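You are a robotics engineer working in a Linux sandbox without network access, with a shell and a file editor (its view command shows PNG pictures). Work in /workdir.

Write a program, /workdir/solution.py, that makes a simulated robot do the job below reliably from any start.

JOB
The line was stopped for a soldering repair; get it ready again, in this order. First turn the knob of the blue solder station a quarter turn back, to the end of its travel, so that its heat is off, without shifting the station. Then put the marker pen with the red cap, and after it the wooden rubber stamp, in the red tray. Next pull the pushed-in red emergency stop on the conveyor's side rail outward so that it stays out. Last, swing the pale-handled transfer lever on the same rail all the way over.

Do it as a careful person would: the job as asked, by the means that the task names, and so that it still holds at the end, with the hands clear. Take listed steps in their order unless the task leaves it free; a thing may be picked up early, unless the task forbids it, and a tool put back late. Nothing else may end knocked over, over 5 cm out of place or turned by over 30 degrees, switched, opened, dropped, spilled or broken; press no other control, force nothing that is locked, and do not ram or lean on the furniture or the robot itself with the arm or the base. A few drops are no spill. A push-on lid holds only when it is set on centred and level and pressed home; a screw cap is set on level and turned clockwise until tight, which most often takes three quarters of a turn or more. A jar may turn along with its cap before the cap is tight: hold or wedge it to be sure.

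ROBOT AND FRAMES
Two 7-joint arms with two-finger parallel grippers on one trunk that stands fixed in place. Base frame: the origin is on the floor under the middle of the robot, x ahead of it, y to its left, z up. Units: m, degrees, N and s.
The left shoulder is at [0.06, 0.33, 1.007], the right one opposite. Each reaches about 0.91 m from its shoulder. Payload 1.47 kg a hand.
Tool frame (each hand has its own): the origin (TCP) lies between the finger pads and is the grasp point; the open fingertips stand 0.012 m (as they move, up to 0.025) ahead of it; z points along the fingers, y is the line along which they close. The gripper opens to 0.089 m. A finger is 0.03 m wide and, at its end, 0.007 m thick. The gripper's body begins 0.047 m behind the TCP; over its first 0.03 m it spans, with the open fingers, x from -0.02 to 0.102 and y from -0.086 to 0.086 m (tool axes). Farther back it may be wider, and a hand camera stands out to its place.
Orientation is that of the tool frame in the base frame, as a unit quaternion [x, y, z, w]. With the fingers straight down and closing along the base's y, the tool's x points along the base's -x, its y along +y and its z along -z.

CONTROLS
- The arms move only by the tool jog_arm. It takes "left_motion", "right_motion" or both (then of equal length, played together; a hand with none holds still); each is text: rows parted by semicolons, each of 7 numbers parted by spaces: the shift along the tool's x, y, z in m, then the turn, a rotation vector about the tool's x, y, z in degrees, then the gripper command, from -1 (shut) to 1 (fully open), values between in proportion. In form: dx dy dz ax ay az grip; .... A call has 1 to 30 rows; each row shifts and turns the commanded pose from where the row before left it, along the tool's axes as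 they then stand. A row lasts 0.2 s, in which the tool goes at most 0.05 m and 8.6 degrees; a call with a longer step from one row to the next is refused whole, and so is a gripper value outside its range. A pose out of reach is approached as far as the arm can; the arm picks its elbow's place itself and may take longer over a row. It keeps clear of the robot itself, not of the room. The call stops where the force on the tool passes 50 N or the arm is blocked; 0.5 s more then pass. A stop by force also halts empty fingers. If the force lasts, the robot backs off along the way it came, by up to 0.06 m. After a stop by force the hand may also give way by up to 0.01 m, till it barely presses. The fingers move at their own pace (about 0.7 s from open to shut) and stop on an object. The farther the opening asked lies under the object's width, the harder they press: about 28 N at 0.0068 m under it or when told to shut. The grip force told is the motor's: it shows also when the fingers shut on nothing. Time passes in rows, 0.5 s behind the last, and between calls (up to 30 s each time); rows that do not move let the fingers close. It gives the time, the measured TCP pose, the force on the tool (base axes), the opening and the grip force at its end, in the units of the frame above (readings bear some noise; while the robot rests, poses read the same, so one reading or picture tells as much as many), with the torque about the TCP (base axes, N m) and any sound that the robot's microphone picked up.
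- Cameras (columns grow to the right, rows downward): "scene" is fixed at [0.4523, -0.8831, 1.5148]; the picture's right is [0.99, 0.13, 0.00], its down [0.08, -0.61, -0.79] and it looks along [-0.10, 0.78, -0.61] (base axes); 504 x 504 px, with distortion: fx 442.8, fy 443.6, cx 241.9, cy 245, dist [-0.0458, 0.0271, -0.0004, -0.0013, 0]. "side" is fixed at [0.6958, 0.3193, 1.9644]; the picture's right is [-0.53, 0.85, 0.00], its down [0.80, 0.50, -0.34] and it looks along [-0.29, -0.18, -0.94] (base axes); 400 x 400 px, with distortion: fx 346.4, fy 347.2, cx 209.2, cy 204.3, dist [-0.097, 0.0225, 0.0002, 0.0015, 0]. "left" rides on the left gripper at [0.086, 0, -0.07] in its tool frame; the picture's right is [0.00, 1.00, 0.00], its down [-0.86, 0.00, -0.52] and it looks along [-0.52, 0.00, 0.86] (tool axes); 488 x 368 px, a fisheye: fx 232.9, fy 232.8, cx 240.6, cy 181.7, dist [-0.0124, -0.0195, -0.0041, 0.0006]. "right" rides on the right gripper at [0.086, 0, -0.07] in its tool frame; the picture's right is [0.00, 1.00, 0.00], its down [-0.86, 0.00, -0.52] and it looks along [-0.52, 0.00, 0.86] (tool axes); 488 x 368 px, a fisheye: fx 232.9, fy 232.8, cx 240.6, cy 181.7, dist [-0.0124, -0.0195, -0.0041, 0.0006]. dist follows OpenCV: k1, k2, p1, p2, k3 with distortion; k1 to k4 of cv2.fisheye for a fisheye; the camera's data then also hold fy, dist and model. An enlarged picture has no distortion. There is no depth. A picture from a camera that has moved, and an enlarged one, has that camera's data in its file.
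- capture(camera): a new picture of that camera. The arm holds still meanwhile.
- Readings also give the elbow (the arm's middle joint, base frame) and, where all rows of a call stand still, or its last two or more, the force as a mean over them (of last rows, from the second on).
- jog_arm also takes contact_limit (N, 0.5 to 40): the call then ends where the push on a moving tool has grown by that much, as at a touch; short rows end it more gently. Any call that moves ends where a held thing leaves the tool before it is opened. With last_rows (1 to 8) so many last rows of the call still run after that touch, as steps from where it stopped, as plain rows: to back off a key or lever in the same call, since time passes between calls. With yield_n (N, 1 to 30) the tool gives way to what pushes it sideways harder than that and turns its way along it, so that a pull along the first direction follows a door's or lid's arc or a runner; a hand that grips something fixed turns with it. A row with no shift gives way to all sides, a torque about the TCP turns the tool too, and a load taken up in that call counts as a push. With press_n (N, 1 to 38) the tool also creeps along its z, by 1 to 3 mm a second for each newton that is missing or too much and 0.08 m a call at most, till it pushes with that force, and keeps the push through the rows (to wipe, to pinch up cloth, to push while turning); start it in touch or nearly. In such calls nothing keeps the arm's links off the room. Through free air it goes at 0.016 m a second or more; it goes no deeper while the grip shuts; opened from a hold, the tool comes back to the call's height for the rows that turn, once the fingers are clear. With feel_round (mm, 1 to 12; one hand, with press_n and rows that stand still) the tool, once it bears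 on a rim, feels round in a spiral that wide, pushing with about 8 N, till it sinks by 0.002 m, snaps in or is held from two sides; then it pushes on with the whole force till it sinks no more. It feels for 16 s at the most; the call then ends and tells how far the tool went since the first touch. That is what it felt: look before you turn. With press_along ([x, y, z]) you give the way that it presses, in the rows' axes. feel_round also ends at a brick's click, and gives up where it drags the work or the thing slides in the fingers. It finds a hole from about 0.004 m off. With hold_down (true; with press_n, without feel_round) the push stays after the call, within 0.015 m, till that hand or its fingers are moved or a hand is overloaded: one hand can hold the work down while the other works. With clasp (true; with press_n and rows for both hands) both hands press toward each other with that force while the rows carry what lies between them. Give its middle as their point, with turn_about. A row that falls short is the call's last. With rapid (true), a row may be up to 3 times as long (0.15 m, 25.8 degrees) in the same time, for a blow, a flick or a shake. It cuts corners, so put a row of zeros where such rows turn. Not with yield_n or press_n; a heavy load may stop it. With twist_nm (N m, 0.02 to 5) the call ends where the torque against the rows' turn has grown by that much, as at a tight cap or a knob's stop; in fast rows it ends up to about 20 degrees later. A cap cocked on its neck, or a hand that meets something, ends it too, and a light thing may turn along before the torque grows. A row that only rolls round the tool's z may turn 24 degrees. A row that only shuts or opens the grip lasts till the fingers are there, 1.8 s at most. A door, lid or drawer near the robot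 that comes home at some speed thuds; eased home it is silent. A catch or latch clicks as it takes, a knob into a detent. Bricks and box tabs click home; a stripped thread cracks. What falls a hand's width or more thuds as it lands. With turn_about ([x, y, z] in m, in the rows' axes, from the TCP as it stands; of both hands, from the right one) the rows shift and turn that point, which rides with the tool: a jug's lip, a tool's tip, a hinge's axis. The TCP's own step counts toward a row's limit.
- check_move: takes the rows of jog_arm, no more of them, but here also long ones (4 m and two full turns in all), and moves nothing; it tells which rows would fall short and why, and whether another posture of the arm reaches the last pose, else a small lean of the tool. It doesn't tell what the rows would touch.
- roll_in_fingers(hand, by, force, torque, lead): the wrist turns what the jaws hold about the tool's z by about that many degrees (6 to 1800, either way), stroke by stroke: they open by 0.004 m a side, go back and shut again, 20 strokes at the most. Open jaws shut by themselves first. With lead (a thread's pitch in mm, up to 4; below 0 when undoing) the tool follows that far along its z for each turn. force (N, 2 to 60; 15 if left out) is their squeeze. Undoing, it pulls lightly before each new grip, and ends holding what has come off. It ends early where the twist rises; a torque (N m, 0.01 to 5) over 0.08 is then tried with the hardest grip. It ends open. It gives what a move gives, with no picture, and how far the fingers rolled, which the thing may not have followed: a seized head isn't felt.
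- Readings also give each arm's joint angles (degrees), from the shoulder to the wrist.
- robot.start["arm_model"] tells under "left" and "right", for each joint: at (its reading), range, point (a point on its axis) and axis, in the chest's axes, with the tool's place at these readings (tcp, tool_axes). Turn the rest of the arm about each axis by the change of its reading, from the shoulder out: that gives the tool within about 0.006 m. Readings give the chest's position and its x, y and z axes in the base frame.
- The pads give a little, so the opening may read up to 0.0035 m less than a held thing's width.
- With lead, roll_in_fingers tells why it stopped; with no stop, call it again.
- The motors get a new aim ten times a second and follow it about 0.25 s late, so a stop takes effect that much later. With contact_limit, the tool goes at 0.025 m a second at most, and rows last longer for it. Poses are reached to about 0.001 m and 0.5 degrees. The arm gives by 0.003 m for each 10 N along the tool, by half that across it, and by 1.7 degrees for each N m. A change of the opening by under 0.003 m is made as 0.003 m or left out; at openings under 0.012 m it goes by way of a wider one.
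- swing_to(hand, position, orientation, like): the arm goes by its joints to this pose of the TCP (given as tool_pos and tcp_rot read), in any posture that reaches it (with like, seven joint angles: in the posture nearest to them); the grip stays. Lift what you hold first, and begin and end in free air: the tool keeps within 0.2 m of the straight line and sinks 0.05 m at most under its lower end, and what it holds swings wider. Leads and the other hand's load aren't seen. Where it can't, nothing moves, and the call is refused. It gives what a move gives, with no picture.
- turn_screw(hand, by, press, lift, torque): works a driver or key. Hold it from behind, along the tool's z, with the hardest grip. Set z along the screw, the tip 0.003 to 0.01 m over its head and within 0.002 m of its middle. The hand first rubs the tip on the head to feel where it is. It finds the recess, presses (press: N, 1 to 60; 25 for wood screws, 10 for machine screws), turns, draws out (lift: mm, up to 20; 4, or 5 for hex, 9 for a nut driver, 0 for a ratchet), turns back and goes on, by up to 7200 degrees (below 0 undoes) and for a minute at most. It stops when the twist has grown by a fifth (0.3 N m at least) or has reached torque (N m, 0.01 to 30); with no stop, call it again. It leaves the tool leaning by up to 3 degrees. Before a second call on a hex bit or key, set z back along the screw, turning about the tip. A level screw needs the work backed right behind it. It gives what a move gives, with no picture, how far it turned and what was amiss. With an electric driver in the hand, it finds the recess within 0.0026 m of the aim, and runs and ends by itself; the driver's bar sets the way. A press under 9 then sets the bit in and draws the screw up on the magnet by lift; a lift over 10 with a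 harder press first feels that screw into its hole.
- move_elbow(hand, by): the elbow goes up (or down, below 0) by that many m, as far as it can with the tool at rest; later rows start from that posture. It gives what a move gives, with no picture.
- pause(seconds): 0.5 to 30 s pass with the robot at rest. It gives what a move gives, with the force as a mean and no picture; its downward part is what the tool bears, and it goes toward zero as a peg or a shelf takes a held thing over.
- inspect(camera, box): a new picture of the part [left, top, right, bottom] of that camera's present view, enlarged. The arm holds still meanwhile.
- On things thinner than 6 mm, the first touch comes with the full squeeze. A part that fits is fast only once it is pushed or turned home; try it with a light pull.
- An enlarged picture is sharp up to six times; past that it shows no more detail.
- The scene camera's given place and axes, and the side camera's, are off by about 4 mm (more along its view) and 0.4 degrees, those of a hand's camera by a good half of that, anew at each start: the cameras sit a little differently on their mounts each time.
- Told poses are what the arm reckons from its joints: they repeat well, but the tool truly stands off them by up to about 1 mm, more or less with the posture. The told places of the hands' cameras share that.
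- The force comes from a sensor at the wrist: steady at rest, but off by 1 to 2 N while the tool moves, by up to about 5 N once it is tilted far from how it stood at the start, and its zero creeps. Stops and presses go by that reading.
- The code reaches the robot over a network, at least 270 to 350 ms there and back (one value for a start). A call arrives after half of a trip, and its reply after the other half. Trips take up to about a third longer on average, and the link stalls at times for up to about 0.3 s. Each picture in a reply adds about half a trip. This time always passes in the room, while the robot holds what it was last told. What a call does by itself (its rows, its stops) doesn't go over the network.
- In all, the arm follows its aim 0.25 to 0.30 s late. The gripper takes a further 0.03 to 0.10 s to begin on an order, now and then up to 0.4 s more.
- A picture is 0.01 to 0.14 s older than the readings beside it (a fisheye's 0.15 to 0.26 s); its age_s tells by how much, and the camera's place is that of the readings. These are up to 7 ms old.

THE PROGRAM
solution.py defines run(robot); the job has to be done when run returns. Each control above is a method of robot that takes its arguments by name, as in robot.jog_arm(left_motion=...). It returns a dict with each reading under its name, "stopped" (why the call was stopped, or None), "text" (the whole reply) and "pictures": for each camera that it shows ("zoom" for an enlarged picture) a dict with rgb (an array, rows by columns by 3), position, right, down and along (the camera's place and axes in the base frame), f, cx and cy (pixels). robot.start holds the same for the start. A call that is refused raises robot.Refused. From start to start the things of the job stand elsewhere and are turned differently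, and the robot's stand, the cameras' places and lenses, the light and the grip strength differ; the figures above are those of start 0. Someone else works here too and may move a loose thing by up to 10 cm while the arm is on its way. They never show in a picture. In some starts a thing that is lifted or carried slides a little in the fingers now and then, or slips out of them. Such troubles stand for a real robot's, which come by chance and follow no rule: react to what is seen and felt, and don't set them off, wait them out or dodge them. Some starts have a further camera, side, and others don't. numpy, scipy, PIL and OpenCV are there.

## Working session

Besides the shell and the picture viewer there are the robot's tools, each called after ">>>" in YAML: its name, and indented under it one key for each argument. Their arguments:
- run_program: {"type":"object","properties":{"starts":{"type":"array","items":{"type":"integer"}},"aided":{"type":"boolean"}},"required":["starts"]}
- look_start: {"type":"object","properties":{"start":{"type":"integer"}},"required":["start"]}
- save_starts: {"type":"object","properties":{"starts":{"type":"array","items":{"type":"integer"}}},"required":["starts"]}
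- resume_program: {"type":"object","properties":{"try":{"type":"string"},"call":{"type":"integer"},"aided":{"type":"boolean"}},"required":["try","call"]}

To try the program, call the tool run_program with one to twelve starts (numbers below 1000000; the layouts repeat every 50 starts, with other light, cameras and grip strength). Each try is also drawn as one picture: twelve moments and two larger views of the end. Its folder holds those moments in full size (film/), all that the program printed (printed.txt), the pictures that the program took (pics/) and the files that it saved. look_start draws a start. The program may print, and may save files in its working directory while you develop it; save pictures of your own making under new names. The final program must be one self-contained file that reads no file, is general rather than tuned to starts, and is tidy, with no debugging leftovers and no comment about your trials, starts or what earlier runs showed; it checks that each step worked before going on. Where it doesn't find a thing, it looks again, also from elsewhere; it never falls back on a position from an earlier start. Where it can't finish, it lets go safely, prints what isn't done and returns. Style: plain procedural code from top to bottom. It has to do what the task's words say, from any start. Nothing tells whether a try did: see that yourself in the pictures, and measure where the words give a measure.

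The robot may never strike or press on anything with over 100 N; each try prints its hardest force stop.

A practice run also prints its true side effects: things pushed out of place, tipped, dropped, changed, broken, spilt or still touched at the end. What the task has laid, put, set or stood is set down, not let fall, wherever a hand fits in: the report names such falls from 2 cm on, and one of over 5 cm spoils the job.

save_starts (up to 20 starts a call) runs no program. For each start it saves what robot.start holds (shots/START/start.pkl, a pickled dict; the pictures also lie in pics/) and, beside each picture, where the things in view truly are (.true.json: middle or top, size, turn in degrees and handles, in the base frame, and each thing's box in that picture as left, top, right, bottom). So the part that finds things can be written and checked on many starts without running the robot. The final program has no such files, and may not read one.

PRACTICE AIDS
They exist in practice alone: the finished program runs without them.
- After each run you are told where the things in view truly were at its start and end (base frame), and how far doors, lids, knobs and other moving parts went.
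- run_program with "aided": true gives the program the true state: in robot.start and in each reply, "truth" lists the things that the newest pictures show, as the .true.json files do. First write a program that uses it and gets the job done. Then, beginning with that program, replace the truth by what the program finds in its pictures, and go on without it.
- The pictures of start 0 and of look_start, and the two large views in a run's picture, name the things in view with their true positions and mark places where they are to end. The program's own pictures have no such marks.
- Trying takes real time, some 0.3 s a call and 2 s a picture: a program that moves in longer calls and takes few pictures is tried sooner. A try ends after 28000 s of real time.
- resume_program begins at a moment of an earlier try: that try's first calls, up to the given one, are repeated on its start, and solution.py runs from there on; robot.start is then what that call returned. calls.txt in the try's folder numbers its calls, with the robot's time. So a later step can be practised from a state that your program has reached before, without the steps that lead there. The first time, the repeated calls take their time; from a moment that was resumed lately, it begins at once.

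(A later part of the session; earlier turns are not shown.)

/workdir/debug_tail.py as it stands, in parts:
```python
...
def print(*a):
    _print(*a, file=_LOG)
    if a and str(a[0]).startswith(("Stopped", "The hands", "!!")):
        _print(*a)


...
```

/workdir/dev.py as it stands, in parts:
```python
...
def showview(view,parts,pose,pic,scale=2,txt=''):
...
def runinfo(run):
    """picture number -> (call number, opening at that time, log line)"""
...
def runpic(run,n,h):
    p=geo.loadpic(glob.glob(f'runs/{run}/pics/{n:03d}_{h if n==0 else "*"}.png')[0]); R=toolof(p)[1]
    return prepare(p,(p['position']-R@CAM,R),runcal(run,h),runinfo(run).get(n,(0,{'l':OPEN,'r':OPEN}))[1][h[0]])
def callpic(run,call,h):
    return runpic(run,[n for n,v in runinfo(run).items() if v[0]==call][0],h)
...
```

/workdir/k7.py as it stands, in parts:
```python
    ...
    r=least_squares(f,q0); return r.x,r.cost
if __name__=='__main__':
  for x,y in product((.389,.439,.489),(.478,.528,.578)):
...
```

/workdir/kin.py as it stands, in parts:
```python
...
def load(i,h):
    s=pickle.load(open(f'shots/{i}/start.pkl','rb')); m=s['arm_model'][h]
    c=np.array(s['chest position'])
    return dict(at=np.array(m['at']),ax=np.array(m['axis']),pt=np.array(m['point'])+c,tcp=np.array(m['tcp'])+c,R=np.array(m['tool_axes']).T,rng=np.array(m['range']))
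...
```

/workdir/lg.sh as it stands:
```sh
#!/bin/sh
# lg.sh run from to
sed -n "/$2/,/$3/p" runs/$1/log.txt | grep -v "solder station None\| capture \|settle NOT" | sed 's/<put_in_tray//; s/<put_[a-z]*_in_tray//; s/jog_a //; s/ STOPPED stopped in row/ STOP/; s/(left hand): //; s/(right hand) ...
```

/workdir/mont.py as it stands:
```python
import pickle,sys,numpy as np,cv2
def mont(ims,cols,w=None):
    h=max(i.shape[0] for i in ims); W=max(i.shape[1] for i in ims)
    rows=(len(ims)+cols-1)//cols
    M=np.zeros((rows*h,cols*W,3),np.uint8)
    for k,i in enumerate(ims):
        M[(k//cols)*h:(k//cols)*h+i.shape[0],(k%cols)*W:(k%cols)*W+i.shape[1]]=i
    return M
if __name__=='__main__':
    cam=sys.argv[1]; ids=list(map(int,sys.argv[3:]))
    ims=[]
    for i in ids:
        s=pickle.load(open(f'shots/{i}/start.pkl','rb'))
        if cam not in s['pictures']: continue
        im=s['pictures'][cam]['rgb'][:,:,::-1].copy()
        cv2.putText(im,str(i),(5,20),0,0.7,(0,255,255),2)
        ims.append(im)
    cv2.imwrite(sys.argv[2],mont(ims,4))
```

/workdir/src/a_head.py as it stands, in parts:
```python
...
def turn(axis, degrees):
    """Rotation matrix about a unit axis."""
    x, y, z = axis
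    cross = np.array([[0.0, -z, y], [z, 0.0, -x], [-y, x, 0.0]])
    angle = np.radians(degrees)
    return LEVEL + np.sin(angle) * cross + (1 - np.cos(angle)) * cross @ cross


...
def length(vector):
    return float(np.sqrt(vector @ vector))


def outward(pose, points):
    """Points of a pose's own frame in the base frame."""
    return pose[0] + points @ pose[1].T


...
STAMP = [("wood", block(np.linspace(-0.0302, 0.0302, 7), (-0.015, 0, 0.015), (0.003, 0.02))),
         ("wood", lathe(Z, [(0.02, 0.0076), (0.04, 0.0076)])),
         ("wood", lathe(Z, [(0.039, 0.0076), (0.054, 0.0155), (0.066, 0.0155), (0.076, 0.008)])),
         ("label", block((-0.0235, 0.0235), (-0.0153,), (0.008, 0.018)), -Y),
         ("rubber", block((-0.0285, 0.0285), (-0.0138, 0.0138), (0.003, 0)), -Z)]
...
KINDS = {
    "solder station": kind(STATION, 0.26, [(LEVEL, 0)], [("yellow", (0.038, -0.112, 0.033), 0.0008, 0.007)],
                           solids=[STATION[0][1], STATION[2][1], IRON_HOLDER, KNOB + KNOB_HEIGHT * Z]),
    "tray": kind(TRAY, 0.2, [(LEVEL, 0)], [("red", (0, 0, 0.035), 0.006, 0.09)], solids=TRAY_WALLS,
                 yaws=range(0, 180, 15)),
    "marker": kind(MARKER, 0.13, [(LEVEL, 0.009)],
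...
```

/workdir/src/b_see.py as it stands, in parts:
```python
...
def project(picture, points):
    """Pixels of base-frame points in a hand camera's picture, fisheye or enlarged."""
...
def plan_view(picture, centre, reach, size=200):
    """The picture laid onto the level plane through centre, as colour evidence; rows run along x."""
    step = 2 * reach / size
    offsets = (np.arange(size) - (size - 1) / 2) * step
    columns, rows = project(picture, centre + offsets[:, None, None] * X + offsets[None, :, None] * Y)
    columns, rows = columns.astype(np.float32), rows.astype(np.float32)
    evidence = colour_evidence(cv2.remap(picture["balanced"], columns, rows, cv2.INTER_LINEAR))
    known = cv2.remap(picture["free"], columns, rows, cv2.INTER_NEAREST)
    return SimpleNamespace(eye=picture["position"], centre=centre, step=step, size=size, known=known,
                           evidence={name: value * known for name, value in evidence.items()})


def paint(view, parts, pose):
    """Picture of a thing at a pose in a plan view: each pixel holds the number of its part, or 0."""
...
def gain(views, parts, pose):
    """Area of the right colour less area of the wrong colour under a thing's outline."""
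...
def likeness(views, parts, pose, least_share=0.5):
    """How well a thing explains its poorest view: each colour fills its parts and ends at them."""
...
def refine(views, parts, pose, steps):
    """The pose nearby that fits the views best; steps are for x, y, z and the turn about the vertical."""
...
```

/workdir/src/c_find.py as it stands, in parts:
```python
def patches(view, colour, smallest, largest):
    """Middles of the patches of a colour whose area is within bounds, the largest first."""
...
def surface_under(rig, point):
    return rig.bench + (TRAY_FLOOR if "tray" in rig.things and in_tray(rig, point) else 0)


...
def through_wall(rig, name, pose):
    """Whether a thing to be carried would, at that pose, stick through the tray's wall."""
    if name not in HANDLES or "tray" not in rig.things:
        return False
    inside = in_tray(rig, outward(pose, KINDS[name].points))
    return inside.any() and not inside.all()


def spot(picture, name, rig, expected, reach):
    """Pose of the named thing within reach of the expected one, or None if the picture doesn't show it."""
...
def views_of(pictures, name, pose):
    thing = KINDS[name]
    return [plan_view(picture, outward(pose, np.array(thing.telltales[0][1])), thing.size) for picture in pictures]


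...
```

```bash
cd /workdir && ./lg.sh 011_start3 "^ 76" "^ 87" | cut -c1-220; ls runs/011_start3/pics | tr '\n' ' '; cat geo.py | head -60
```

```text
 76 t166.8 l r2 set_fingers<let_go p[0.7399, 0.4359, 0.9049] F[-0.2, -0.7, 0.5] w0.0439
       confirm tray [0.7167 0.4933 0.7652] yaw -18.4 err [0.7 1.3] like 0.99
       confirm marker None like -1.00
       spot marker None
       spot stamp None
 78 t170.0 l r8 reach<withdraw<swing p[0.6027, 0.4079, 1.0641] F[-0.1, -0.2, 0.1] w0.0439
 79 t171.9 l swing r1 swing<find p[0.5237, 0.2054, 1.0643] F[-0.2, -0.7, 0.4] w0.0437
       confirm solder station [0.44   0.5796 0.7652] yaw 0.2 err [1.  1.6] like 0.86
       confirm tray [0.7167 0.4955 0.7652] yaw -18.4 err [0.7 3.5] like 0.96
       confirm marker [0.7237 0.5052 0.7782] yaw -178.2 err [0.7 0.2] like 0.85
       spot stamp [0.7276 0.3541 0.7807] yaw 37.0 LYING err [ 23.6 -30.9] like 0.90
       plan None
       plan None
       plan None
       plan None
       plan tilt 30 twist -44 at [0.7174 0.5505 0.8198] in tray [-0.0166  0.0174  0.0546]
       nudges NUDGES 2
 81 t179.2 l r21 travel<make_room<pick p[0.7245, 0.53, 0.8559] F[-0.3, -0.3, 0.3] w0.0000
 82 t181.8 l r8 make_room<pick p[0.7252, 0.5303, 0.8264] F[-0.2, -0.3, 0.2] w0.0000
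 83 t185.7 l r15 make_room<pick p[0.7397, 0.5746, 0.8266] F[-0.8, -1.0, 0.7] w0.0000 TRUTH pen=[[0.725, 0.546, 0.779], 166.0, 54] tray=[[0.715, 0.536, 0.79], -34.0, 0]
 84 t187.0 l r1 make_room<pick p[0.7365, 0.5659, 0.8263] F[-0.1, -0.1, -0.1] w0.0000
 85 t188.7 l r2 set_fingers<let_go p[0.7363, 0.5655, 0.8264] F[-0.5, -1.1, -0.2] w0.0439 TRUTH pen=[[0.723, 0.553, 0.779], 163.0, 54] tray=[[0.713, 0.544, 0.79], -38.0, 0]
 86 t190.4 l r4 reach<withdraw<let_go p[0.7048, 0.558, 0.9151] F[-0.1, -0.4, 0.1] w0.0439
000_left.json 000_left.png 000_right.json 000_right.png 000_scene.json 000_scene.png 000_side.json 000_side.png 004_left.json 004_left.png 005_left.json 005_left.png 008_left.json 008_left.png 010_left.json 010_left.png 013_left.json 013_left.png 015_left.json 015_left.png 023_left.json 023_left.png 027_left.json 027_left.png 029_left.json 029_left.png 032_left.json 032_left.png 034_left.json 034_left.png 042_left.json 042_left.png 044_left.json 044_left.png 047_left.json 047_left.png 055_left.json 055_left.png 057_left.json 057_left.png 060_left.json 060_left.png 067_left.json 067_left.png 073_left.json 073_left.png 076_left.json 076_left.png 078_left.json 078_left.png 086_left.json 086_left.png 088_left.json 088_left.png 091_left.json 091_left.png 098_left.json 098_left.png 102_left.json 102_left.png 111_left.json 111_left.png 113_left.json 113_left.png 116_left.json 116_left.png 124_left.json 124_left.png 127_left.json 127_left.png 129_left.json 129_left.png 137_left.json 137_left.png import numpy as np,cv2,json,glob,pickle
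def loadpic(f):
    d=json.load(open(f[:-4]+'.json')); d={k:(np.array(v) if isinstance(v,list) else v) for k,v in d.items()}
    d['rgb']=cv2.imread(f)[:,:,::-1].copy(); return d
def truth(i):
    T={}
    for f in glob.glob(f'shots/{i}/pics/*.true.json'):
        for t in json.load(open(f))['things']: T[t['name']]=t
    return T
def start(i): return pickle.load(open(f'shots/{i}/start.pkl','rb'))
def project(c,P):
    A=np.array([c['right'],c['down'],c['along']]); v=(np.asarray(P,float)-c['position'])@A.T
    x,y,z=v[...,0],v[...,1],v[...,2]
    if c.get('model')=='fisheye':
        r=np.hypot(x,y)+1e-12; t=np.arctan2(r,z); k=c['dist']; td=t*(1+k[0]*t**2+k[1]*t**4+k[2]*t**6+k[3]*t**8); a,b=x/r*td,y/r*td
    else:
        a,b=x/z,y/z
        if 'dist' in c:
            k=c['dist']; r2=a*a+b*b; g=1+k[0]*r2+k[1]*r2*r2+k[4]*r2**3
            a,b=a*g+2*k[2]*a*b+k[3]*(r2+2*a*a),b*g+k[2]*(r2+2*b*b)+2*k[3]*a*b
    return np.stack([c['f']*a+c['cx'],c.get('fy',c['f'])*b+c['cy']],-1)
def ortho(c,o,u,v,nu,nv,res):
    U,V=np.meshgrid((np.arange(nu)-nu/2)*res,(np.arange(nv)-nv/2)*res)
    P=np.array(o)+U[...,None]*np.array(u)+V[...,None]*np.array(v)
    uv=project(c,P).astype(np.float32)
    im=cv2.remap(c['rgb'],uv[...,0],uv[...,1],cv2.INTER_CUBIC)[:,:,::-1].copy()
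    step=int(round(0.01/res))
    for i in range(nu//2%step,nu,step):
        for j in range(nv//2%step,nv,step): cv2.circle(im,(i,j),2 if (i==nu//2 and j==nv//2) else 1,(0,255,0) if (i==nu//2 or j==nv//2) else (255,255,0),-1)
    return im
```

```bash
cd /workdir && grep -n "stamp\|INJECT\|capture\|plan" runs/011_start0/log.txt | grep -v "solder\|confirm stamp" | sed -n '20,75p' | cut -c1-210
```

```text
71:       spot stamp [0.4855 0.1306 0.7655] yaw 80.0 err [1.5 0.6] like 0.96
72:       plan tilt 28 twist -41 at [0.8252 0.2987 0.8329] in tray [ 0.0312 -0.01    0.0674]
74: 29 capture look<pick<put_in_tray
77: 31 t 65.5 l jog_a r2 set_fingers<pick<put_in_tray p[0.4843, 0.1326, 0.829] F[-0.2, -0.2, 0.1] w0.0314 J[1, 7, 20, 140, 51, 25, -96] TRUTH stamp=[[0.485, 0.13, 0.804], 78.0, 0]
78:       plan tilt 28 twist -41 at [0.8252 0.2987 0.8329] in tray [ 0.0312 -0.01    0.0674]
79:   INJECTED DROP at row 11
80: 32 t 69.4 l jog_a r14 travel<deliver<put_in_tray p[0.7005, 0.2368, 0.8988] F[0.2, -0.2, -0.4] w0.0437 J[-3, 27, 8, 100, 28, 37, -67] TRUTH stamp=[[0.554, 0.135, 0.781], 163.0, 90]
83: 35 capture look<find<put_in_tray
88:       spot stamp [0.5675 0.1731 0.781 ] yaw 165.0 LYING err [13.5 38.1] like 0.89
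89:       plan tilt 45 twist -46 at [0.832  0.3098 0.8284] in tray [ 0.0447 -0.0161  0.063 ]
91: 37 capture look<find<pick
98:       spot stamp [0.5666 0.1742 0.781 ] yaw 163.5 LYING err [12.6 39.2] like 0.86
99:       plan tilt 45 twist -46 at [0.832  0.3098 0.8284] in tray [ 0.0447 -0.0161  0.063 ]
101: 39 capture look<pick<put_in_tray
106: 42 t 89.3 l jog_a r2 set_fingers<pick<put_in_tray p[0.5498, 0.1181, 0.7904] F[-0.5, 0.2, -0.3] w0.0314 J[12, 27, 12, 113, -8, 42, -78] TRUTH stamp=[[0.554, 0.135, 0.781], 165.0, 90]
107:       plan tilt 45 twist -46 at [0.8327 0.3105 0.8276] in tray [ 0.0455 -0.0166  0.0622]
108:   INJECTED DROP at row 15
109: 43 t 93.9 l jog_a r18 travel<deliver<put_in_tray p[0.7293, 0.2387, 0.8974] F[-0.4, -0.3, -0.9] w0.0444 J[-6, 30, 13, 98, 19, 31, -74] TRUTH stamp=[[0.679, 0.303, 0.781], 142.0, 90]
112: 46 capture look<find<put_in_tray
117:       spot stamp None
120: 49 capture look<find<put_in_tray
124:       spot stamp [0.6598 0.2756 0.7809] yaw 142.5 LYING err [-19.2 -27.4] like 0.97
125:       plan tilt 50 twist 31 at [0.8335 0.3078 0.8206] in tray [ 0.0393 -0.0159  0.0552]
127: 51 capture look<find<pick
131:       spot stamp [0.6574 0.2758 0.7809] yaw 144.0 LYING err [-21.6 -27.2] like 0.87
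132:       plan tilt 50 twist 31 at [0.8305 0.3072 0.8206] in tray [ 0.0393 -0.0161  0.0552]
134: 53 capture look<pick<put_in_tray
140:       plan tilt 50 twist 31 at [0.831  0.3071 0.8203] in tray [ 0.0393 -0.0165  0.0547]
141:   INJECTED DROP at row 9
142: 57 t122.5 l jog_a r12 travel<deliver<put_in_tray p[0.7781, 0.3104, 0.8927] F[-0.4, 0.1, -0.6] w0.0440 J[-23, 42, 38, 89, -74, 42, 87] heard: thud TRUTH pen=[[0.784, 0.267, 0.777], 113.0, 162] tray=[[0.808,
145: 60 capture look<find<put_in_tray
150:       spot stamp None
153: 63 capture look<find<put_in_tray
157:       spot stamp [0.6794 0.2562 0.7811] yaw 155.0 LYING err [19.4 41.2] like 0.94
158:       plan tilt 45 twist -46 at [0.8349 0.3128 0.8286] in tray [ 0.0448 -0.0161  0.063 ]
160: 65 capture look<find<pick
165:       spot stamp [0.6777 0.2524 0.7811] yaw 155.0 LYING err [17.7 37.4] like 0.88
166:       plan tilt 45 twist -46 at [0.8313 0.3085 0.8286] in tray [ 0.0447 -0.0161  0.063 ]
168: 67 capture look<pick<put_in_tray
173: 70 t150.2 l jog_a r2 set_fingers<pick<put_in_tray p[0.6532, 0.1992, 0.7906] F[-0.4, 0.1, -0.6] w0.0314 J[-5, 40, 22, 93, -18, 50, -92] TRUTH stamp=[[0.661, 0.215, 0.781], 156.0, 90]
174:       plan tilt 45 twist -46 at [0.8323 0.309  0.8279] in tray [ 0.0453 -0.017   0.0624]
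175:   INJECTED DROP at row 13
176: 71 t154.4 l jog_a r16 travel<deliver<put_in_tray p[0.736, 0.2504, 0.8913] F[0.0, -0.4, 0.1] w0.0440 J[-14, 35, 22, 90, -2, 40, -75] TRUTH stamp=[[0.582, 0.279, 0.781], 58.0, 90]
179: 74 capture look<find<put_in_tray
184:       spot stamp [0.6175 0.2574 0.7809] yaw 57.5 LYING err [ 35.5 -21.6] like 0.89
185:       plan tilt 35 twist 136 at [0.8328 0.3085 0.8316] in tray [ 0.0448 -0.0161  0.0662]
187: 76 capture look<find<pick
194:       spot stamp [0.6187 0.259  0.7809] yaw 58.0 LYING err [ 36.7 -20. ] like 0.88
195:       plan tilt 30 twist 138 at [0.8301 0.303  0.8201] in tray [ 0.039  -0.0141  0.0546]
197: 78 capture look<pick<put_in_tray
202: 81 t173.8 l jog_a r2 set_fingers<pick<put_in_tray p[0.5658, 0.2904, 0.7901] F[-0.4, 0.0, -0.2] w0.0314 J[-10, 23, 15, 120, -9, 39, -21] TRUTH stamp=[[0.583, 0.279, 0.781], 58.0, 90]
203:       plan tilt 30 twist 138 at [0.8318 0.3029 0.82  ] in tray [ 0.0391 -0.0159  0.0545]
204:   INJECTED DROP at row 22
205: 82 t179.7 l jog_a r25 travel<deliver<put_in_tray p[0.7045, 0.2974, 0.8885] F[-0.3, -0.5, -0.4] w0.0440 J[-4, 30, 5, 94, 10, 45, 52] heard: thud TRUTH pen=[[0.785, 0.267, 0.777], 113.0, 162] tray=[[0.809, 0
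208: 85 capture look<find<put_in_tray
213:       spot stamp [0.7049 0.3464 0.781 ] yaw 131.0 LYING err [29.9 28.4] like 0.85
```

```bash
cd /workdir && sed -n '213,275p' runs/011_start0/log.txt | grep -v "solder\|settle NOT" | cut -c1-170
```

```text
       spot stamp [0.7049 0.3464 0.781 ] yaw 131.0 LYING err [29.9 28.4] like 0.85
       plan tilt 21 twist -42 at [0.7991 0.3207 0.8155] in tray [0.0498 0.0175 0.05  ]
 86 t187.4 l jog_a r13 travel<pick<put_in_tray p[0.5955, 0.251, 0.9004] F[-0.2, 0.6, 0.0] w0.0548 J[24, 9, -8, 125, -52, 37, 97]
 87 capture look<find<pick
       confirm tray [0.8124 0.2685 0.7655] yaw 81.9 err [3.4 2.5] like 0.97
       confirm marker [0.8057 0.2331 0.7785] yaw -67.4 err [ 20.7 -33.9] like 0.75
       spot stamp [0.6761 0.3081 0.7655] yaw -178.5 err [ 1.1 -9.9] like 0.70
       plan tilt 20 twist -8 at [0.8178 0.3182 0.8332] in tray [0.05   0.0017 0.0677]
 88 t190.9 l jog_a r7 travel<pick<put_in_tray p[0.6611, 0.2987, 0.8756] F[-0.4, 0.0, -0.1] w0.0548 J[8, 21, -3, 110, -20, 34, 52]
 89 capture look<pick<put_in_tray
       confirm stamp [0.6747 0.3126 0.7655] yaw -170.5 err [-0.3 -5.4] like 0.74
 90 t195.2 l jog_a r14 close_in<pick<put_in_tray p[0.674, 0.3122, 0.8289] F[-0.4, 0.2, 0.0] w0.0548 J[10, 29, -6, 107, -21, 32, 62]
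 91 t196.8 l jog_a r2 set_fingers<pick<put_in_tray p[0.6739, 0.312, 0.8289] F[-0.3, 0.3, 0.1] w0.0000 J[10, 29, -6, 107, -21, 32, 62]
 92 t198.6 l jog_a r2 set_fingers<let_go<put_in_tray p[0.6739, 0.312, 0.8289] F[-0.3, 0.2, 0.0] w0.0437 J[10, 29, -6, 107, -21, 32, 62]
 93 t200.2 l jog_a r4 reach<withdraw<let_go p[0.649, 0.2924, 0.915] F[-0.6, 0.2, -0.1] w0.0437 J[12, 17, -4, 109, -20, 42, 61]
 94 capture look<find<put_in_tray
       confirm tray [0.8117 0.2681 0.7655] yaw 81.9 err [2.7 2.1] like 0.97
       confirm marker [0.8024 0.2352 0.7785] yaw -66.9 err [ 17.4 -31.8] like 0.83
       spot stamp [0.6734 0.3129 0.7655] yaw -150.0 err [-1.6 -5.1] like 0.77
       plan tilt 20 twist -8 at [0.817  0.3178 0.8332] in tray [0.05   0.0017 0.0677]
 95 t203.8 l jog_a r6 travel<pick<put_in_tray p[0.6507, 0.2734, 0.9508] F[-0.3, 0.1, -0.4] w0.0548 J[17, 20, -7, 98, -20, 58, 81]
 96 capture look<find<pick
       confirm tray [0.8113 0.2711 0.7655] yaw 81.9 err [2.3 5.1] like 0.97
       confirm marker [0.8024 0.2352 0.7785] yaw -66.4 err [ 17.4 -31.8] like 0.85
       spot stamp [0.673  0.3133 0.7655] yaw -152.0 err [-2.  -4.7] like 0.74
       plan tilt 28 twist -42 at [0.8256 0.3006 0.8329] in tray [ 0.0312 -0.01    0.0674]
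 97 t206.9 l jog_a r5 travel<pick<put_in_tray p[0.6601, 0.2919, 0.8725] F[-0.4, 0.1, 0.2] w0.0548 J[20, 26, -10, 104, -32, 45, 91]
 98 capture look<pick<put_in_tray
       confirm stamp [0.6728 0.3133 0.7655] yaw -153.1 err [-2.2 -4.7] like 0.79
 99 t210.9 l jog_a r12 close_in<pick<put_in_tray p[0.6717, 0.3122, 0.8287] F[-0.5, 0.3, -0.3] w0.0548 J[18, 31, -11, 104, -33, 38, 90]
100 t212.7 l jog_a r2 set_fingers<pick<put_in_tray p[0.6716, 0.3123, 0.8288] F[-0.3, 0.4, -0.1] w0.0000 J[18, 31, -11, 104, -33, 38, 90]
101 t214.4 l jog_a r2 set_fingers<let_go<put_in_tray p[0.6716, 0.3123, 0.8288] F[-0.4, 0.2, -0.2] w0.0437 J[18, 31, -11, 104, -33, 38, 90]
102 t216.1 l jog_a r4 reach<withdraw<let_go p[0.6473, 0.2735, 0.9153] F[-0.6, 0.3, 0.0] w0.0437 J[22, 20, -10, 105, -31, 50, 89]
103 capture look<find<put_in_tray
       confirm tray [0.8113 0.2687 0.7655] yaw 81.9 err [2.3 2.7] like 0.96
       confirm marker [0.8026 0.2355 0.7785] yaw -65.4 err [ 17.6 -31.5] like 0.79
       spot stamp [0.6745 0.3118 0.7655] yaw -155.0 err [-0.5 -6.2] like 0.67
       plan tilt 20 twist -8 at [0.8167 0.3184 0.8332] in tray [0.05   0.0017 0.0677]
104 t219.2 l jog_a r4 travel<pick<put_in_tray p[0.6483, 0.2743, 0.9508] F[-0.8, 0.2, -0.2] w0.0544 J[17, 18, -7, 100, -20, 56, 76]
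105 capture look<find<pick
       confirm tray [0.8109 0.2707 0.7655] yaw 81.9 err [1.9 4.7] like 0.96
       confirm marker [0.8017 0.2354 0.7785] yaw -67.4 err [ 16.7 -31.6] like 0.86
       spot stamp [0.6732 0.3134 0.7655] yaw -151.5 err [-1.8 -4.6] like 0.73
       plan tilt 20 twist -8 at [0.8163 0.3205 0.8332] in tray [0.05   0.0017 0.0677]
106 t222.7 l jog_a r6 travel<pick<put_in_tray p[0.6638, 0.2989, 0.876] F[-0.4, 0.0, 0.3] w0.0544 J[16, 26, -9, 101, -20, 48, 80]
107 capture look<pick<put_in_tray
       confirm stamp [0.6713 0.3149 0.7655] yaw -151.0 err [-3.7 -3.1] like 0.78
108 t226.8 l jog_a r13 close_in<pick<put_in_tray p[0.6711, 0.3147, 0.8289] F[-0.8, 0.2, 0.1] w0.0544 J[13, 32, -7, 101, -22, 42, 81]
109 t228.5 l jog_a r2 set_fingers<pick<put_in_tray p[0.6711, 0.3144, 0.829] F[-0.4, 0.1, 0.1] w0.0000 J[13, 32, -7, 101, -22, 42, 82]
110 t230.1 l jog_a r2 set_fingers<let_go<put_in_tray p[0.6711, 0.3145, 0.829] F[-0.5, 0.0, 0.2] w0.0437 J[13, 32, -7, 101, -22, 42, 82]
111 t231.8 l jog_a r4 reach<withdraw<let_go p[0.6546, 0.2869, 0.9153] F[-0.6, -0.1, 0.0] w0.0437 J[15, 22, -6, 100, -21, 52, 81]
112 capture look<find<put_in_tray
       confirm tray [0.8109 0.2694 0.7655] yaw 82.1 err [1.9 3.4] like 0.97
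       confirm marker [0.8016 0.2351 0.7785] yaw -68.6 err [ 16.6 -31.9] like 0.82
       spot stamp [0.6723 0.314  0.7655] yaw -151.0 err [-2.7 -4. ] like 0.75
       plan tilt 20 twist -8 at [0.8161 0.3192 0.8332] in tray [0.05   0.0017 0.0677]
113 t235.3 l jog_a r4 travel<pick<put_in_tray p[0.6493, 0.2754, 0.9511] F[-0.7, 0.1, 0.0] w0.0548 J[17, 19, -6, 98, -20, 58, 80]
```

```bash
cd /workdir && cat > q1.py <<'E'
from dev import *
run='011_start0'
true=(np.array([0.7049,0.3464,0.781]),turn(Z,131)@turn(X,-90))
for r in (turn(X,90),turn(X,-90)):
    print(outward((true[0],turn(Z,131)@r),0.038*Z))
tray=(np.array([0.8113,0.2687,0.7655]),turn(Z,81.9))
ims=[]
for call in (87,89,94,96):
    p=callpic(run,call,'left')
    rig=SimpleNamespace(bench=0.7655,things={'tray':tray})
    tp=(true[0],turn(Z,131)@turn(X,90))
    if length(outward(tp,0.038*Z)[:2]-[0.675,0.318])>0.02: tp=true
    got=spot(p,'stamp',rig,tp,0.22)
    v=views_of([p],'stamp',tp); f=refine(v,STAMP,tp,(0.003,0.003,0,2))
    print(call,'true gain',gain(v,STAMP,f),likeness(v,STAMP,f),through_wall(rig,'stamp',f),'got',gain(v,STAMP,got),likeness(v,STAMP,got))
    ims.append(np.hstack([showview(v[0],STAMP,f,p,txt=str(call)),showview(v[0],STAMP,got,p)]))
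cv2.imwrite('v/a.png',np.vstack(ims))
E
python q1.py
```

```text
[0.7336 0.3713 0.781 ]
[0.6762 0.3215 0.781 ]
87 true gain 0.002137427953720093 0.7991486068111455 False got 0.0023325902099609374 0.6857638888888888
89 true gain 0.0014792462158203126 0.8459416863672182 False got 0.0014510029640197755 0.8427499012248123
94 true gain 0.0015701236581802367 0.8278041074249605 False got 0.001625435302734375 0.775599128540305
96 true gain 0.0015694063282012938 0.8035928143712575 False got 0.0017626216430664061 0.749448123620309
```

View /workdir/v/a.png

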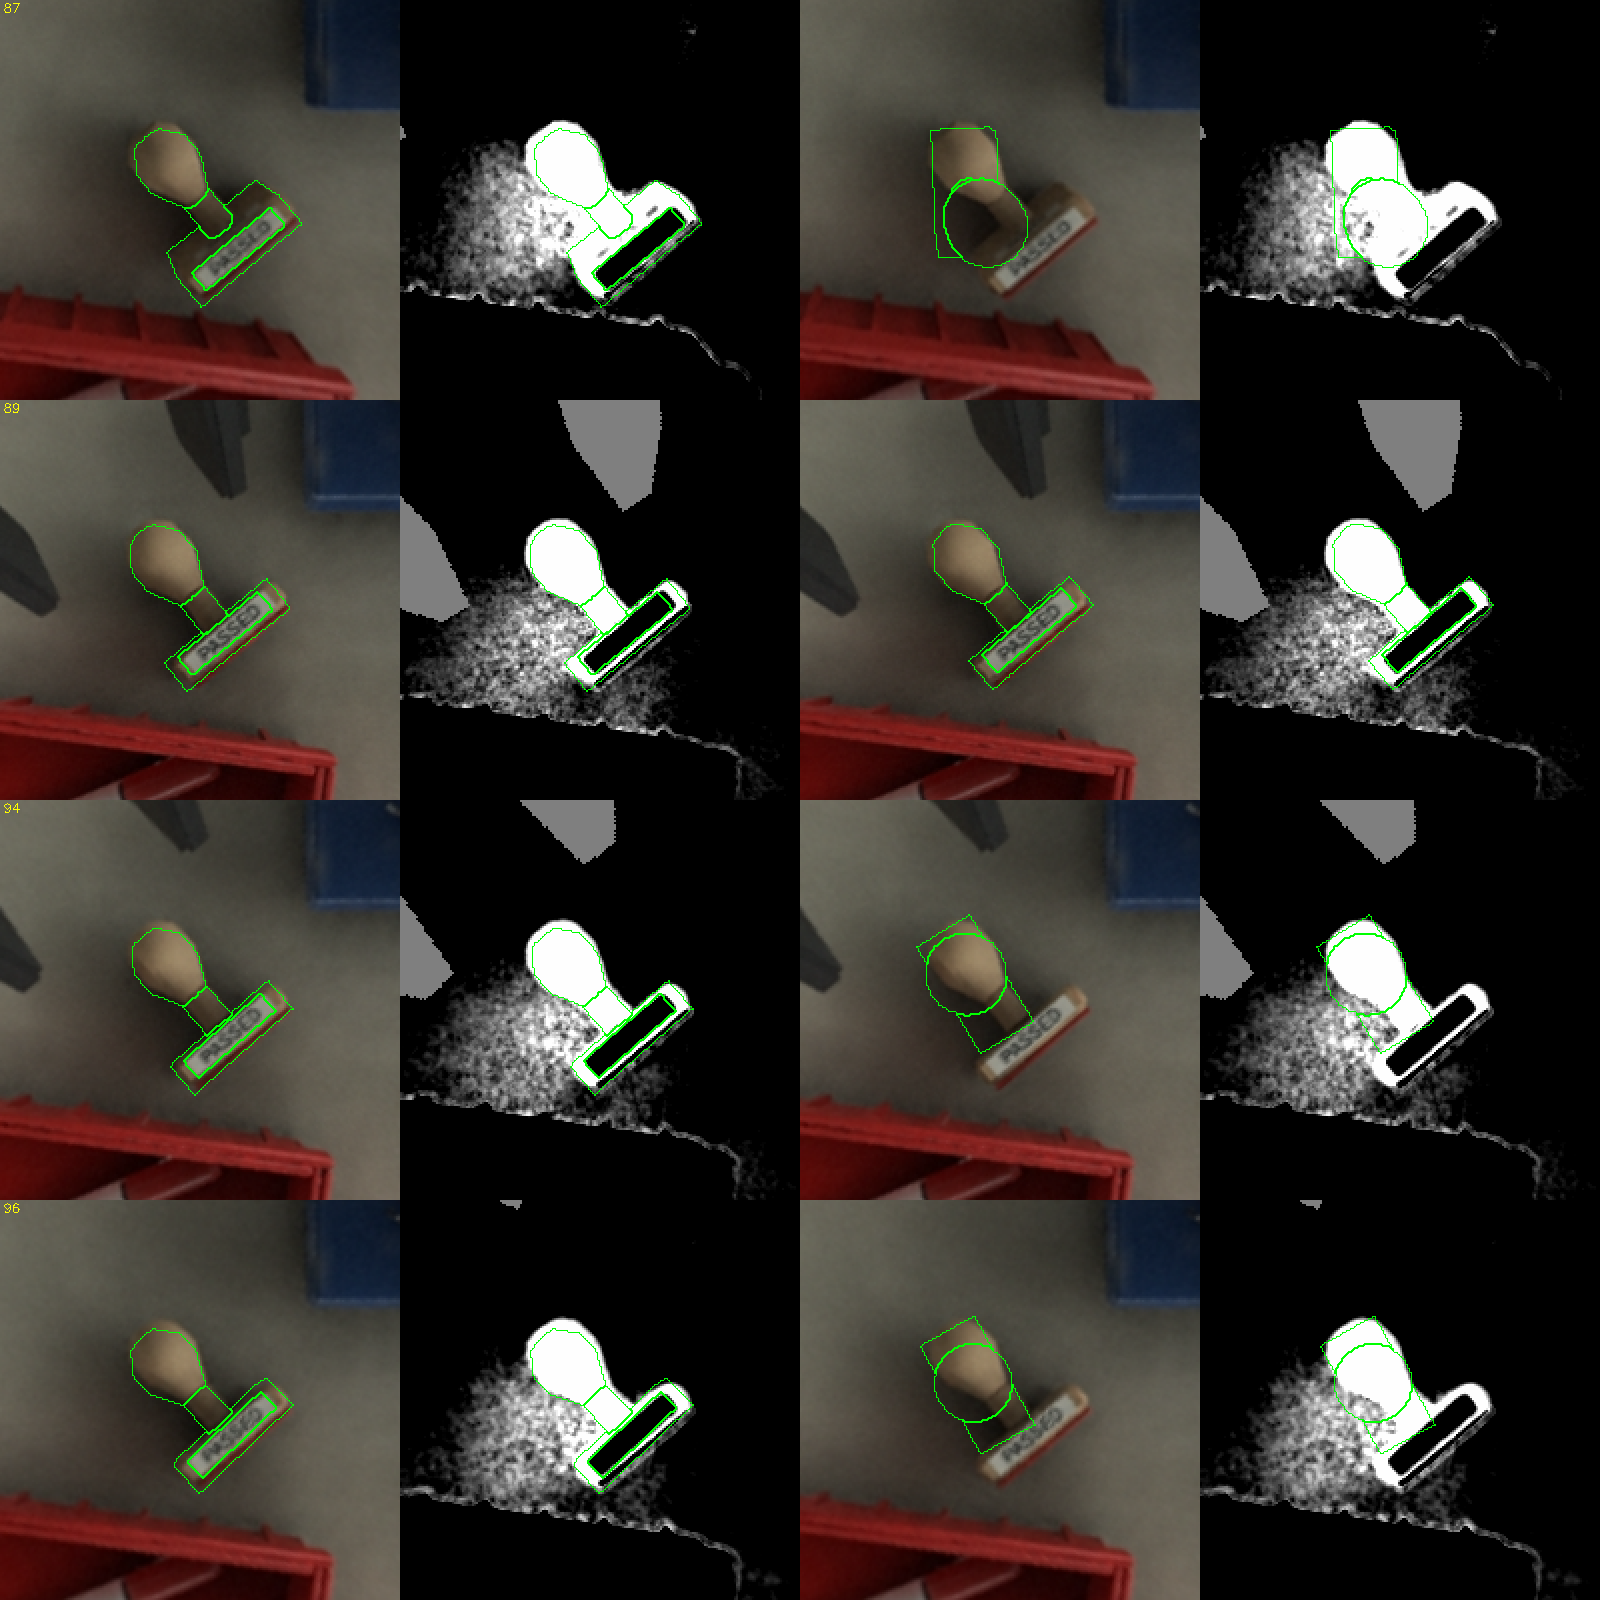

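```bash
cd /workdir && cat > q2.py <<'E'
# builds a set of (picture, name, true centre, expected pose, tray) from aided runs
from dev import *
import ast,sys
S=[]
for d in sorted(glob.glob('runs/*')):
    run=os.path.basename(d)
    if int(run[:3])<int(sys.argv[1]) or not os.path.exists(d+'/log.txt'): continue
    T={}; call=None; info=runinfo(run); bycall={v[0]:n for n,v in info.items()}
    for l in open(d+'/log.txt'):
        for n,v in re.findall(r'(pen|stamp|tray)=(\[\[.*?\].*?\])',l): T[n]=ast.literal_eval(v)
        m=re.match(r'\s*(\d+) capture ',l)
        if m: call=int(m[1]); seen=set()
        m=re.match(r'\s+(spot|confirm) (stamp|marker) (None|\[)',l)
        if m and call and 'tray' in T and m[2] not in seen and call in bycall:
            k='pen' if m[2]=='marker' else 'stamp'
            if k in T and len(T[k])==3:
                seen.add(m[2]); S.append(dict(run=run,call=call,n=bycall[call],name=m[2],truth=T[k],tray=T['tray']))
print(len(S),sum(s['name']=='stamp' for s in S),sum(s['name']=='stamp' and s['truth'][2]>20 for s in S))
pickle.dump(S,open('set.pkl','wb'))
E
python q2.py 8; grep -h "stamp=" runs/011_start0/log.txt | tail -3 | cut -c150-400
```

```text
598 299 80
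582, 0.279, 0.781], 58.0, 90]
[[0.583, 0.279, 0.781], 58.0, 90]
H pen=[[0.785, 0.267, 0.777], 113.0, 162] tray=[[0.809, 0.266, 0.79], 82.0, 0] stamp=[[0.675, 0.318, 0.781], 131.0, 90]
```

```bash
cd /workdir && cat > q3.py <<'E'
from dev import *
from multiprocessing import Pool
cv2.setNumThreads(1)
S=[s for s in pickle.load(open('set.pkl','rb')) if s['name']=='stamp']
def edges_of(pic,view):
    o=(np.arange(view.size)-(view.size-1)/2)*view.step
    c,r=project(pic,view.centre+o[:,None,None]*X+o[None,:,None]*Y)
    rgb=cv2.remap(pic['balanced'],c.astype(np.float32),r.astype(np.float32),cv2.INTER_LINEAR)
    logs=cv2.GaussianBlur(np.log(rgb+0.05),(0,0),1.0)
    return cv2.morphologyEx(logs,cv2.MORPH_GRADIENT,np.ones((5,5),np.uint8)).max(axis=2)
def one(s):
    pic=runpic(s['run'],s['n'],'left'); name=s['name']; thing=KINDS[name]
    tray=(np.array([*s['tray'][0][:2],0.765]),turn(Z,s['tray'][1]))
    rig=SimpleNamespace(bench=0.765,things={'tray':tray}); c=np.array(s['truth'][0])
    wide=plan_view(pic,np.array([*c[:2],0.797]),0.22,146); out=[]
    for colour, middle, smallest, largest in thing.telltales:
        for point in patches(wide, colour, smallest, largest):
            views=[plan_view(pic,point,thing.size)]; surface=surface_under(rig,point); E=edges_of(pic,views[0])
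            merit=lambda p:(1-0.3*through_wall(rig,name,p))*gain(views,thing.parts,p)
            for k,(rest,lift) in enumerate(thing.rests):
                ray=point-pic['position']; anchor=point+ray*(surface+lift+rest[2]@middle-point[2])/ray[2]
                gs=[(anchor-r@middle,r) for r in [turn(Z,y)@rest for y in thing.yaws]]
                for g in sorted(gs,key=merit)[-3:]:
                    f=refine(views,thing.parts,g,(0.008,0.008,0,8))
                    ins=(paint(views[0],thing.parts,f)>0).astype(np.uint8)
                    rim=(cv2.morphologyEx(ins,cv2.MORPH_GRADIENT,np.ones((2,2),np.uint8))>0)&(views[0].known>0)
                    out.append(dict(rest=k,pose=f,gain=merit(f),like=likeness(views,thing.parts,f),edge=E[rim],err=length(outward(f,0.038*Z)-c)))
    return out
if __name__=='__main__':
    with Pool(2) as p: R=p.map(one,S,chunksize=4)
    pickle.dump((S,R),open('cands.pkl','wb'))
E
time python q3.py
```

```text
real	1m54.006s
user	3m44.694s
sys	0m0.694s
```

```bash
cd /workdir && cat > q4.py <<'E'
import pickle,numpy as np
S,R=pickle.load(open('cands.pkl','rb'))
def test(title,f,show=False):
    bad=[];none=0;n=0;marg=[]
    for s,c in zip(S,R):
        c=[x for x in c if x['like']>0.55 and x['gain']>0]
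        if not c: none+=1; continue
        n+=1; b=max(c,key=f)
        good=[f(x) for x in c if x['err']<0.012]; wrong=[f(x) for x in c if x['err']>0.018]
        if good and wrong: marg.append(max(good)/max(wrong))
        if b['err']>0.014: bad.append((s['run'],s['call'],s['truth'][2],b['rest'],round(b['err']*1000),round(b['like'],2),round(min(x['err'] for x in c)*1000)))
    print(title,'n',n,'none',none,'bad',len(bad),'margins',np.round(np.percentile(marg,[0,2,5,10,25,50]),2))
    if show:
        for b in bad: print('   ',b)
test('gain',lambda x:x['gain'])
test('like2 gain',lambda x:x['gain']*x['like']**2,True)
for cap in (0.15,0.25,0.4):
    for p in (1,2,3):
        test(f'edge cap {cap} p{p}',lambda x:x['gain']*x['like']**2*np.minimum(x['edge'],cap).mean()**p, cap==0.25 and p==2)
E
python q4.py
```

```text
gain n 274 none 25 bad 17 margins [0.69 0.77 1.   1.06 1.25 1.49]
like2 gain n 274 none 25 bad 13 margins [0.61 0.78 1.05 1.13 1.45 1.96]
    ('010_start10', 7, 0, 0, 24, 0.88, 6)
    ('010_start54', 5, 0, 4, 116, 0.83, 8)
    ('011_start0', 94, 90, 0, 23, 0.78, 6)
    ('011_start0', 103, 90, 1, 16, 0.72, 8)
    ('011_start0', 105, 90, 0, 23, 0.74, 6)
    ('011_start0', 107, 90, 0, 22, 0.79, 4)
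    ('011_start0', 112, 90, 0, 23, 0.75, 4)
    ('011_start0', 116, 90, 0, 23, 0.77, 5)
    ('011_start0', 123, 90, 0, 23, 0.72, 4)
    ('011_start0', 130, 90, 0, 22, 0.76, 5)
    ('011_start1', 39, 0, 3, 18, 0.9, 1)
    ('011_start6', 36, 0, 4, 19, 0.9, 16)
    ('011_start6', 69, 80, 2, 15, 0.77, 10)
edge cap 0.15 p1 n 274 none 25 bad 11 margins [0.58 0.79 1.1  1.21 1.66 2.25]
edge cap 0.15 p2 n 274 none 25 bad 11 margins [0.52 0.81 1.12 1.27 1.82 2.6 ]
edge cap 0.15 p3 n 274 none 25 bad 12 margins [0.46 0.82 1.13 1.31 1.99 3.01]
edge cap 0.25 p1 n 274 none 25 bad 11 margins [0.58 0.85 1.15 1.23 1.81 2.4 ]
edge cap 0.25 p2 n 274 none 25 bad 10 margins [0.52 0.92 1.22 1.36 2.12 3.02]
    ('010_start10', 7, 0, 0, 24, 0.88, 6)
    ('011_start0', 94, 90, 0, 23, 0.77, 6)
    ('011_start0', 103, 90, 0, 23, 0.67, 8)
    ('011_start0', 105, 90, 0, 23, 0.74, 6)
    ('011_start0', 112, 90, 0, 22, 0.75, 4)
    ('011_start0', 116, 90, 0, 23, 0.76, 5)
    ('011_start0', 123, 90, 0, 22, 0.71, 4)
    ('011_start0', 130, 90, 0, 22, 0.75, 5)
    ('011_start6', 36, 0, 4, 18, 0.89, 16)
    ('011_start6', 69, 80, 2, 15, 0.77, 10)
edge cap 0.25 p3 n 274 none 25 bad 9 margins [0.46 0.99 1.31 1.5  2.45 3.68]
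edge cap 0.4 p1 n 274 none 25 bad 11 margins [0.59 0.89 1.15 1.3  1.87 2.57]
edge cap 0.4 p2 n 274 none 25 bad 8 margins [0.54 1.   1.24 1.46 2.23 3.27]
edge cap 0.4 p3 n 274 none 25 bad 6 margins [0.48 1.09 1.3  1.61 2.51 4.18]
```

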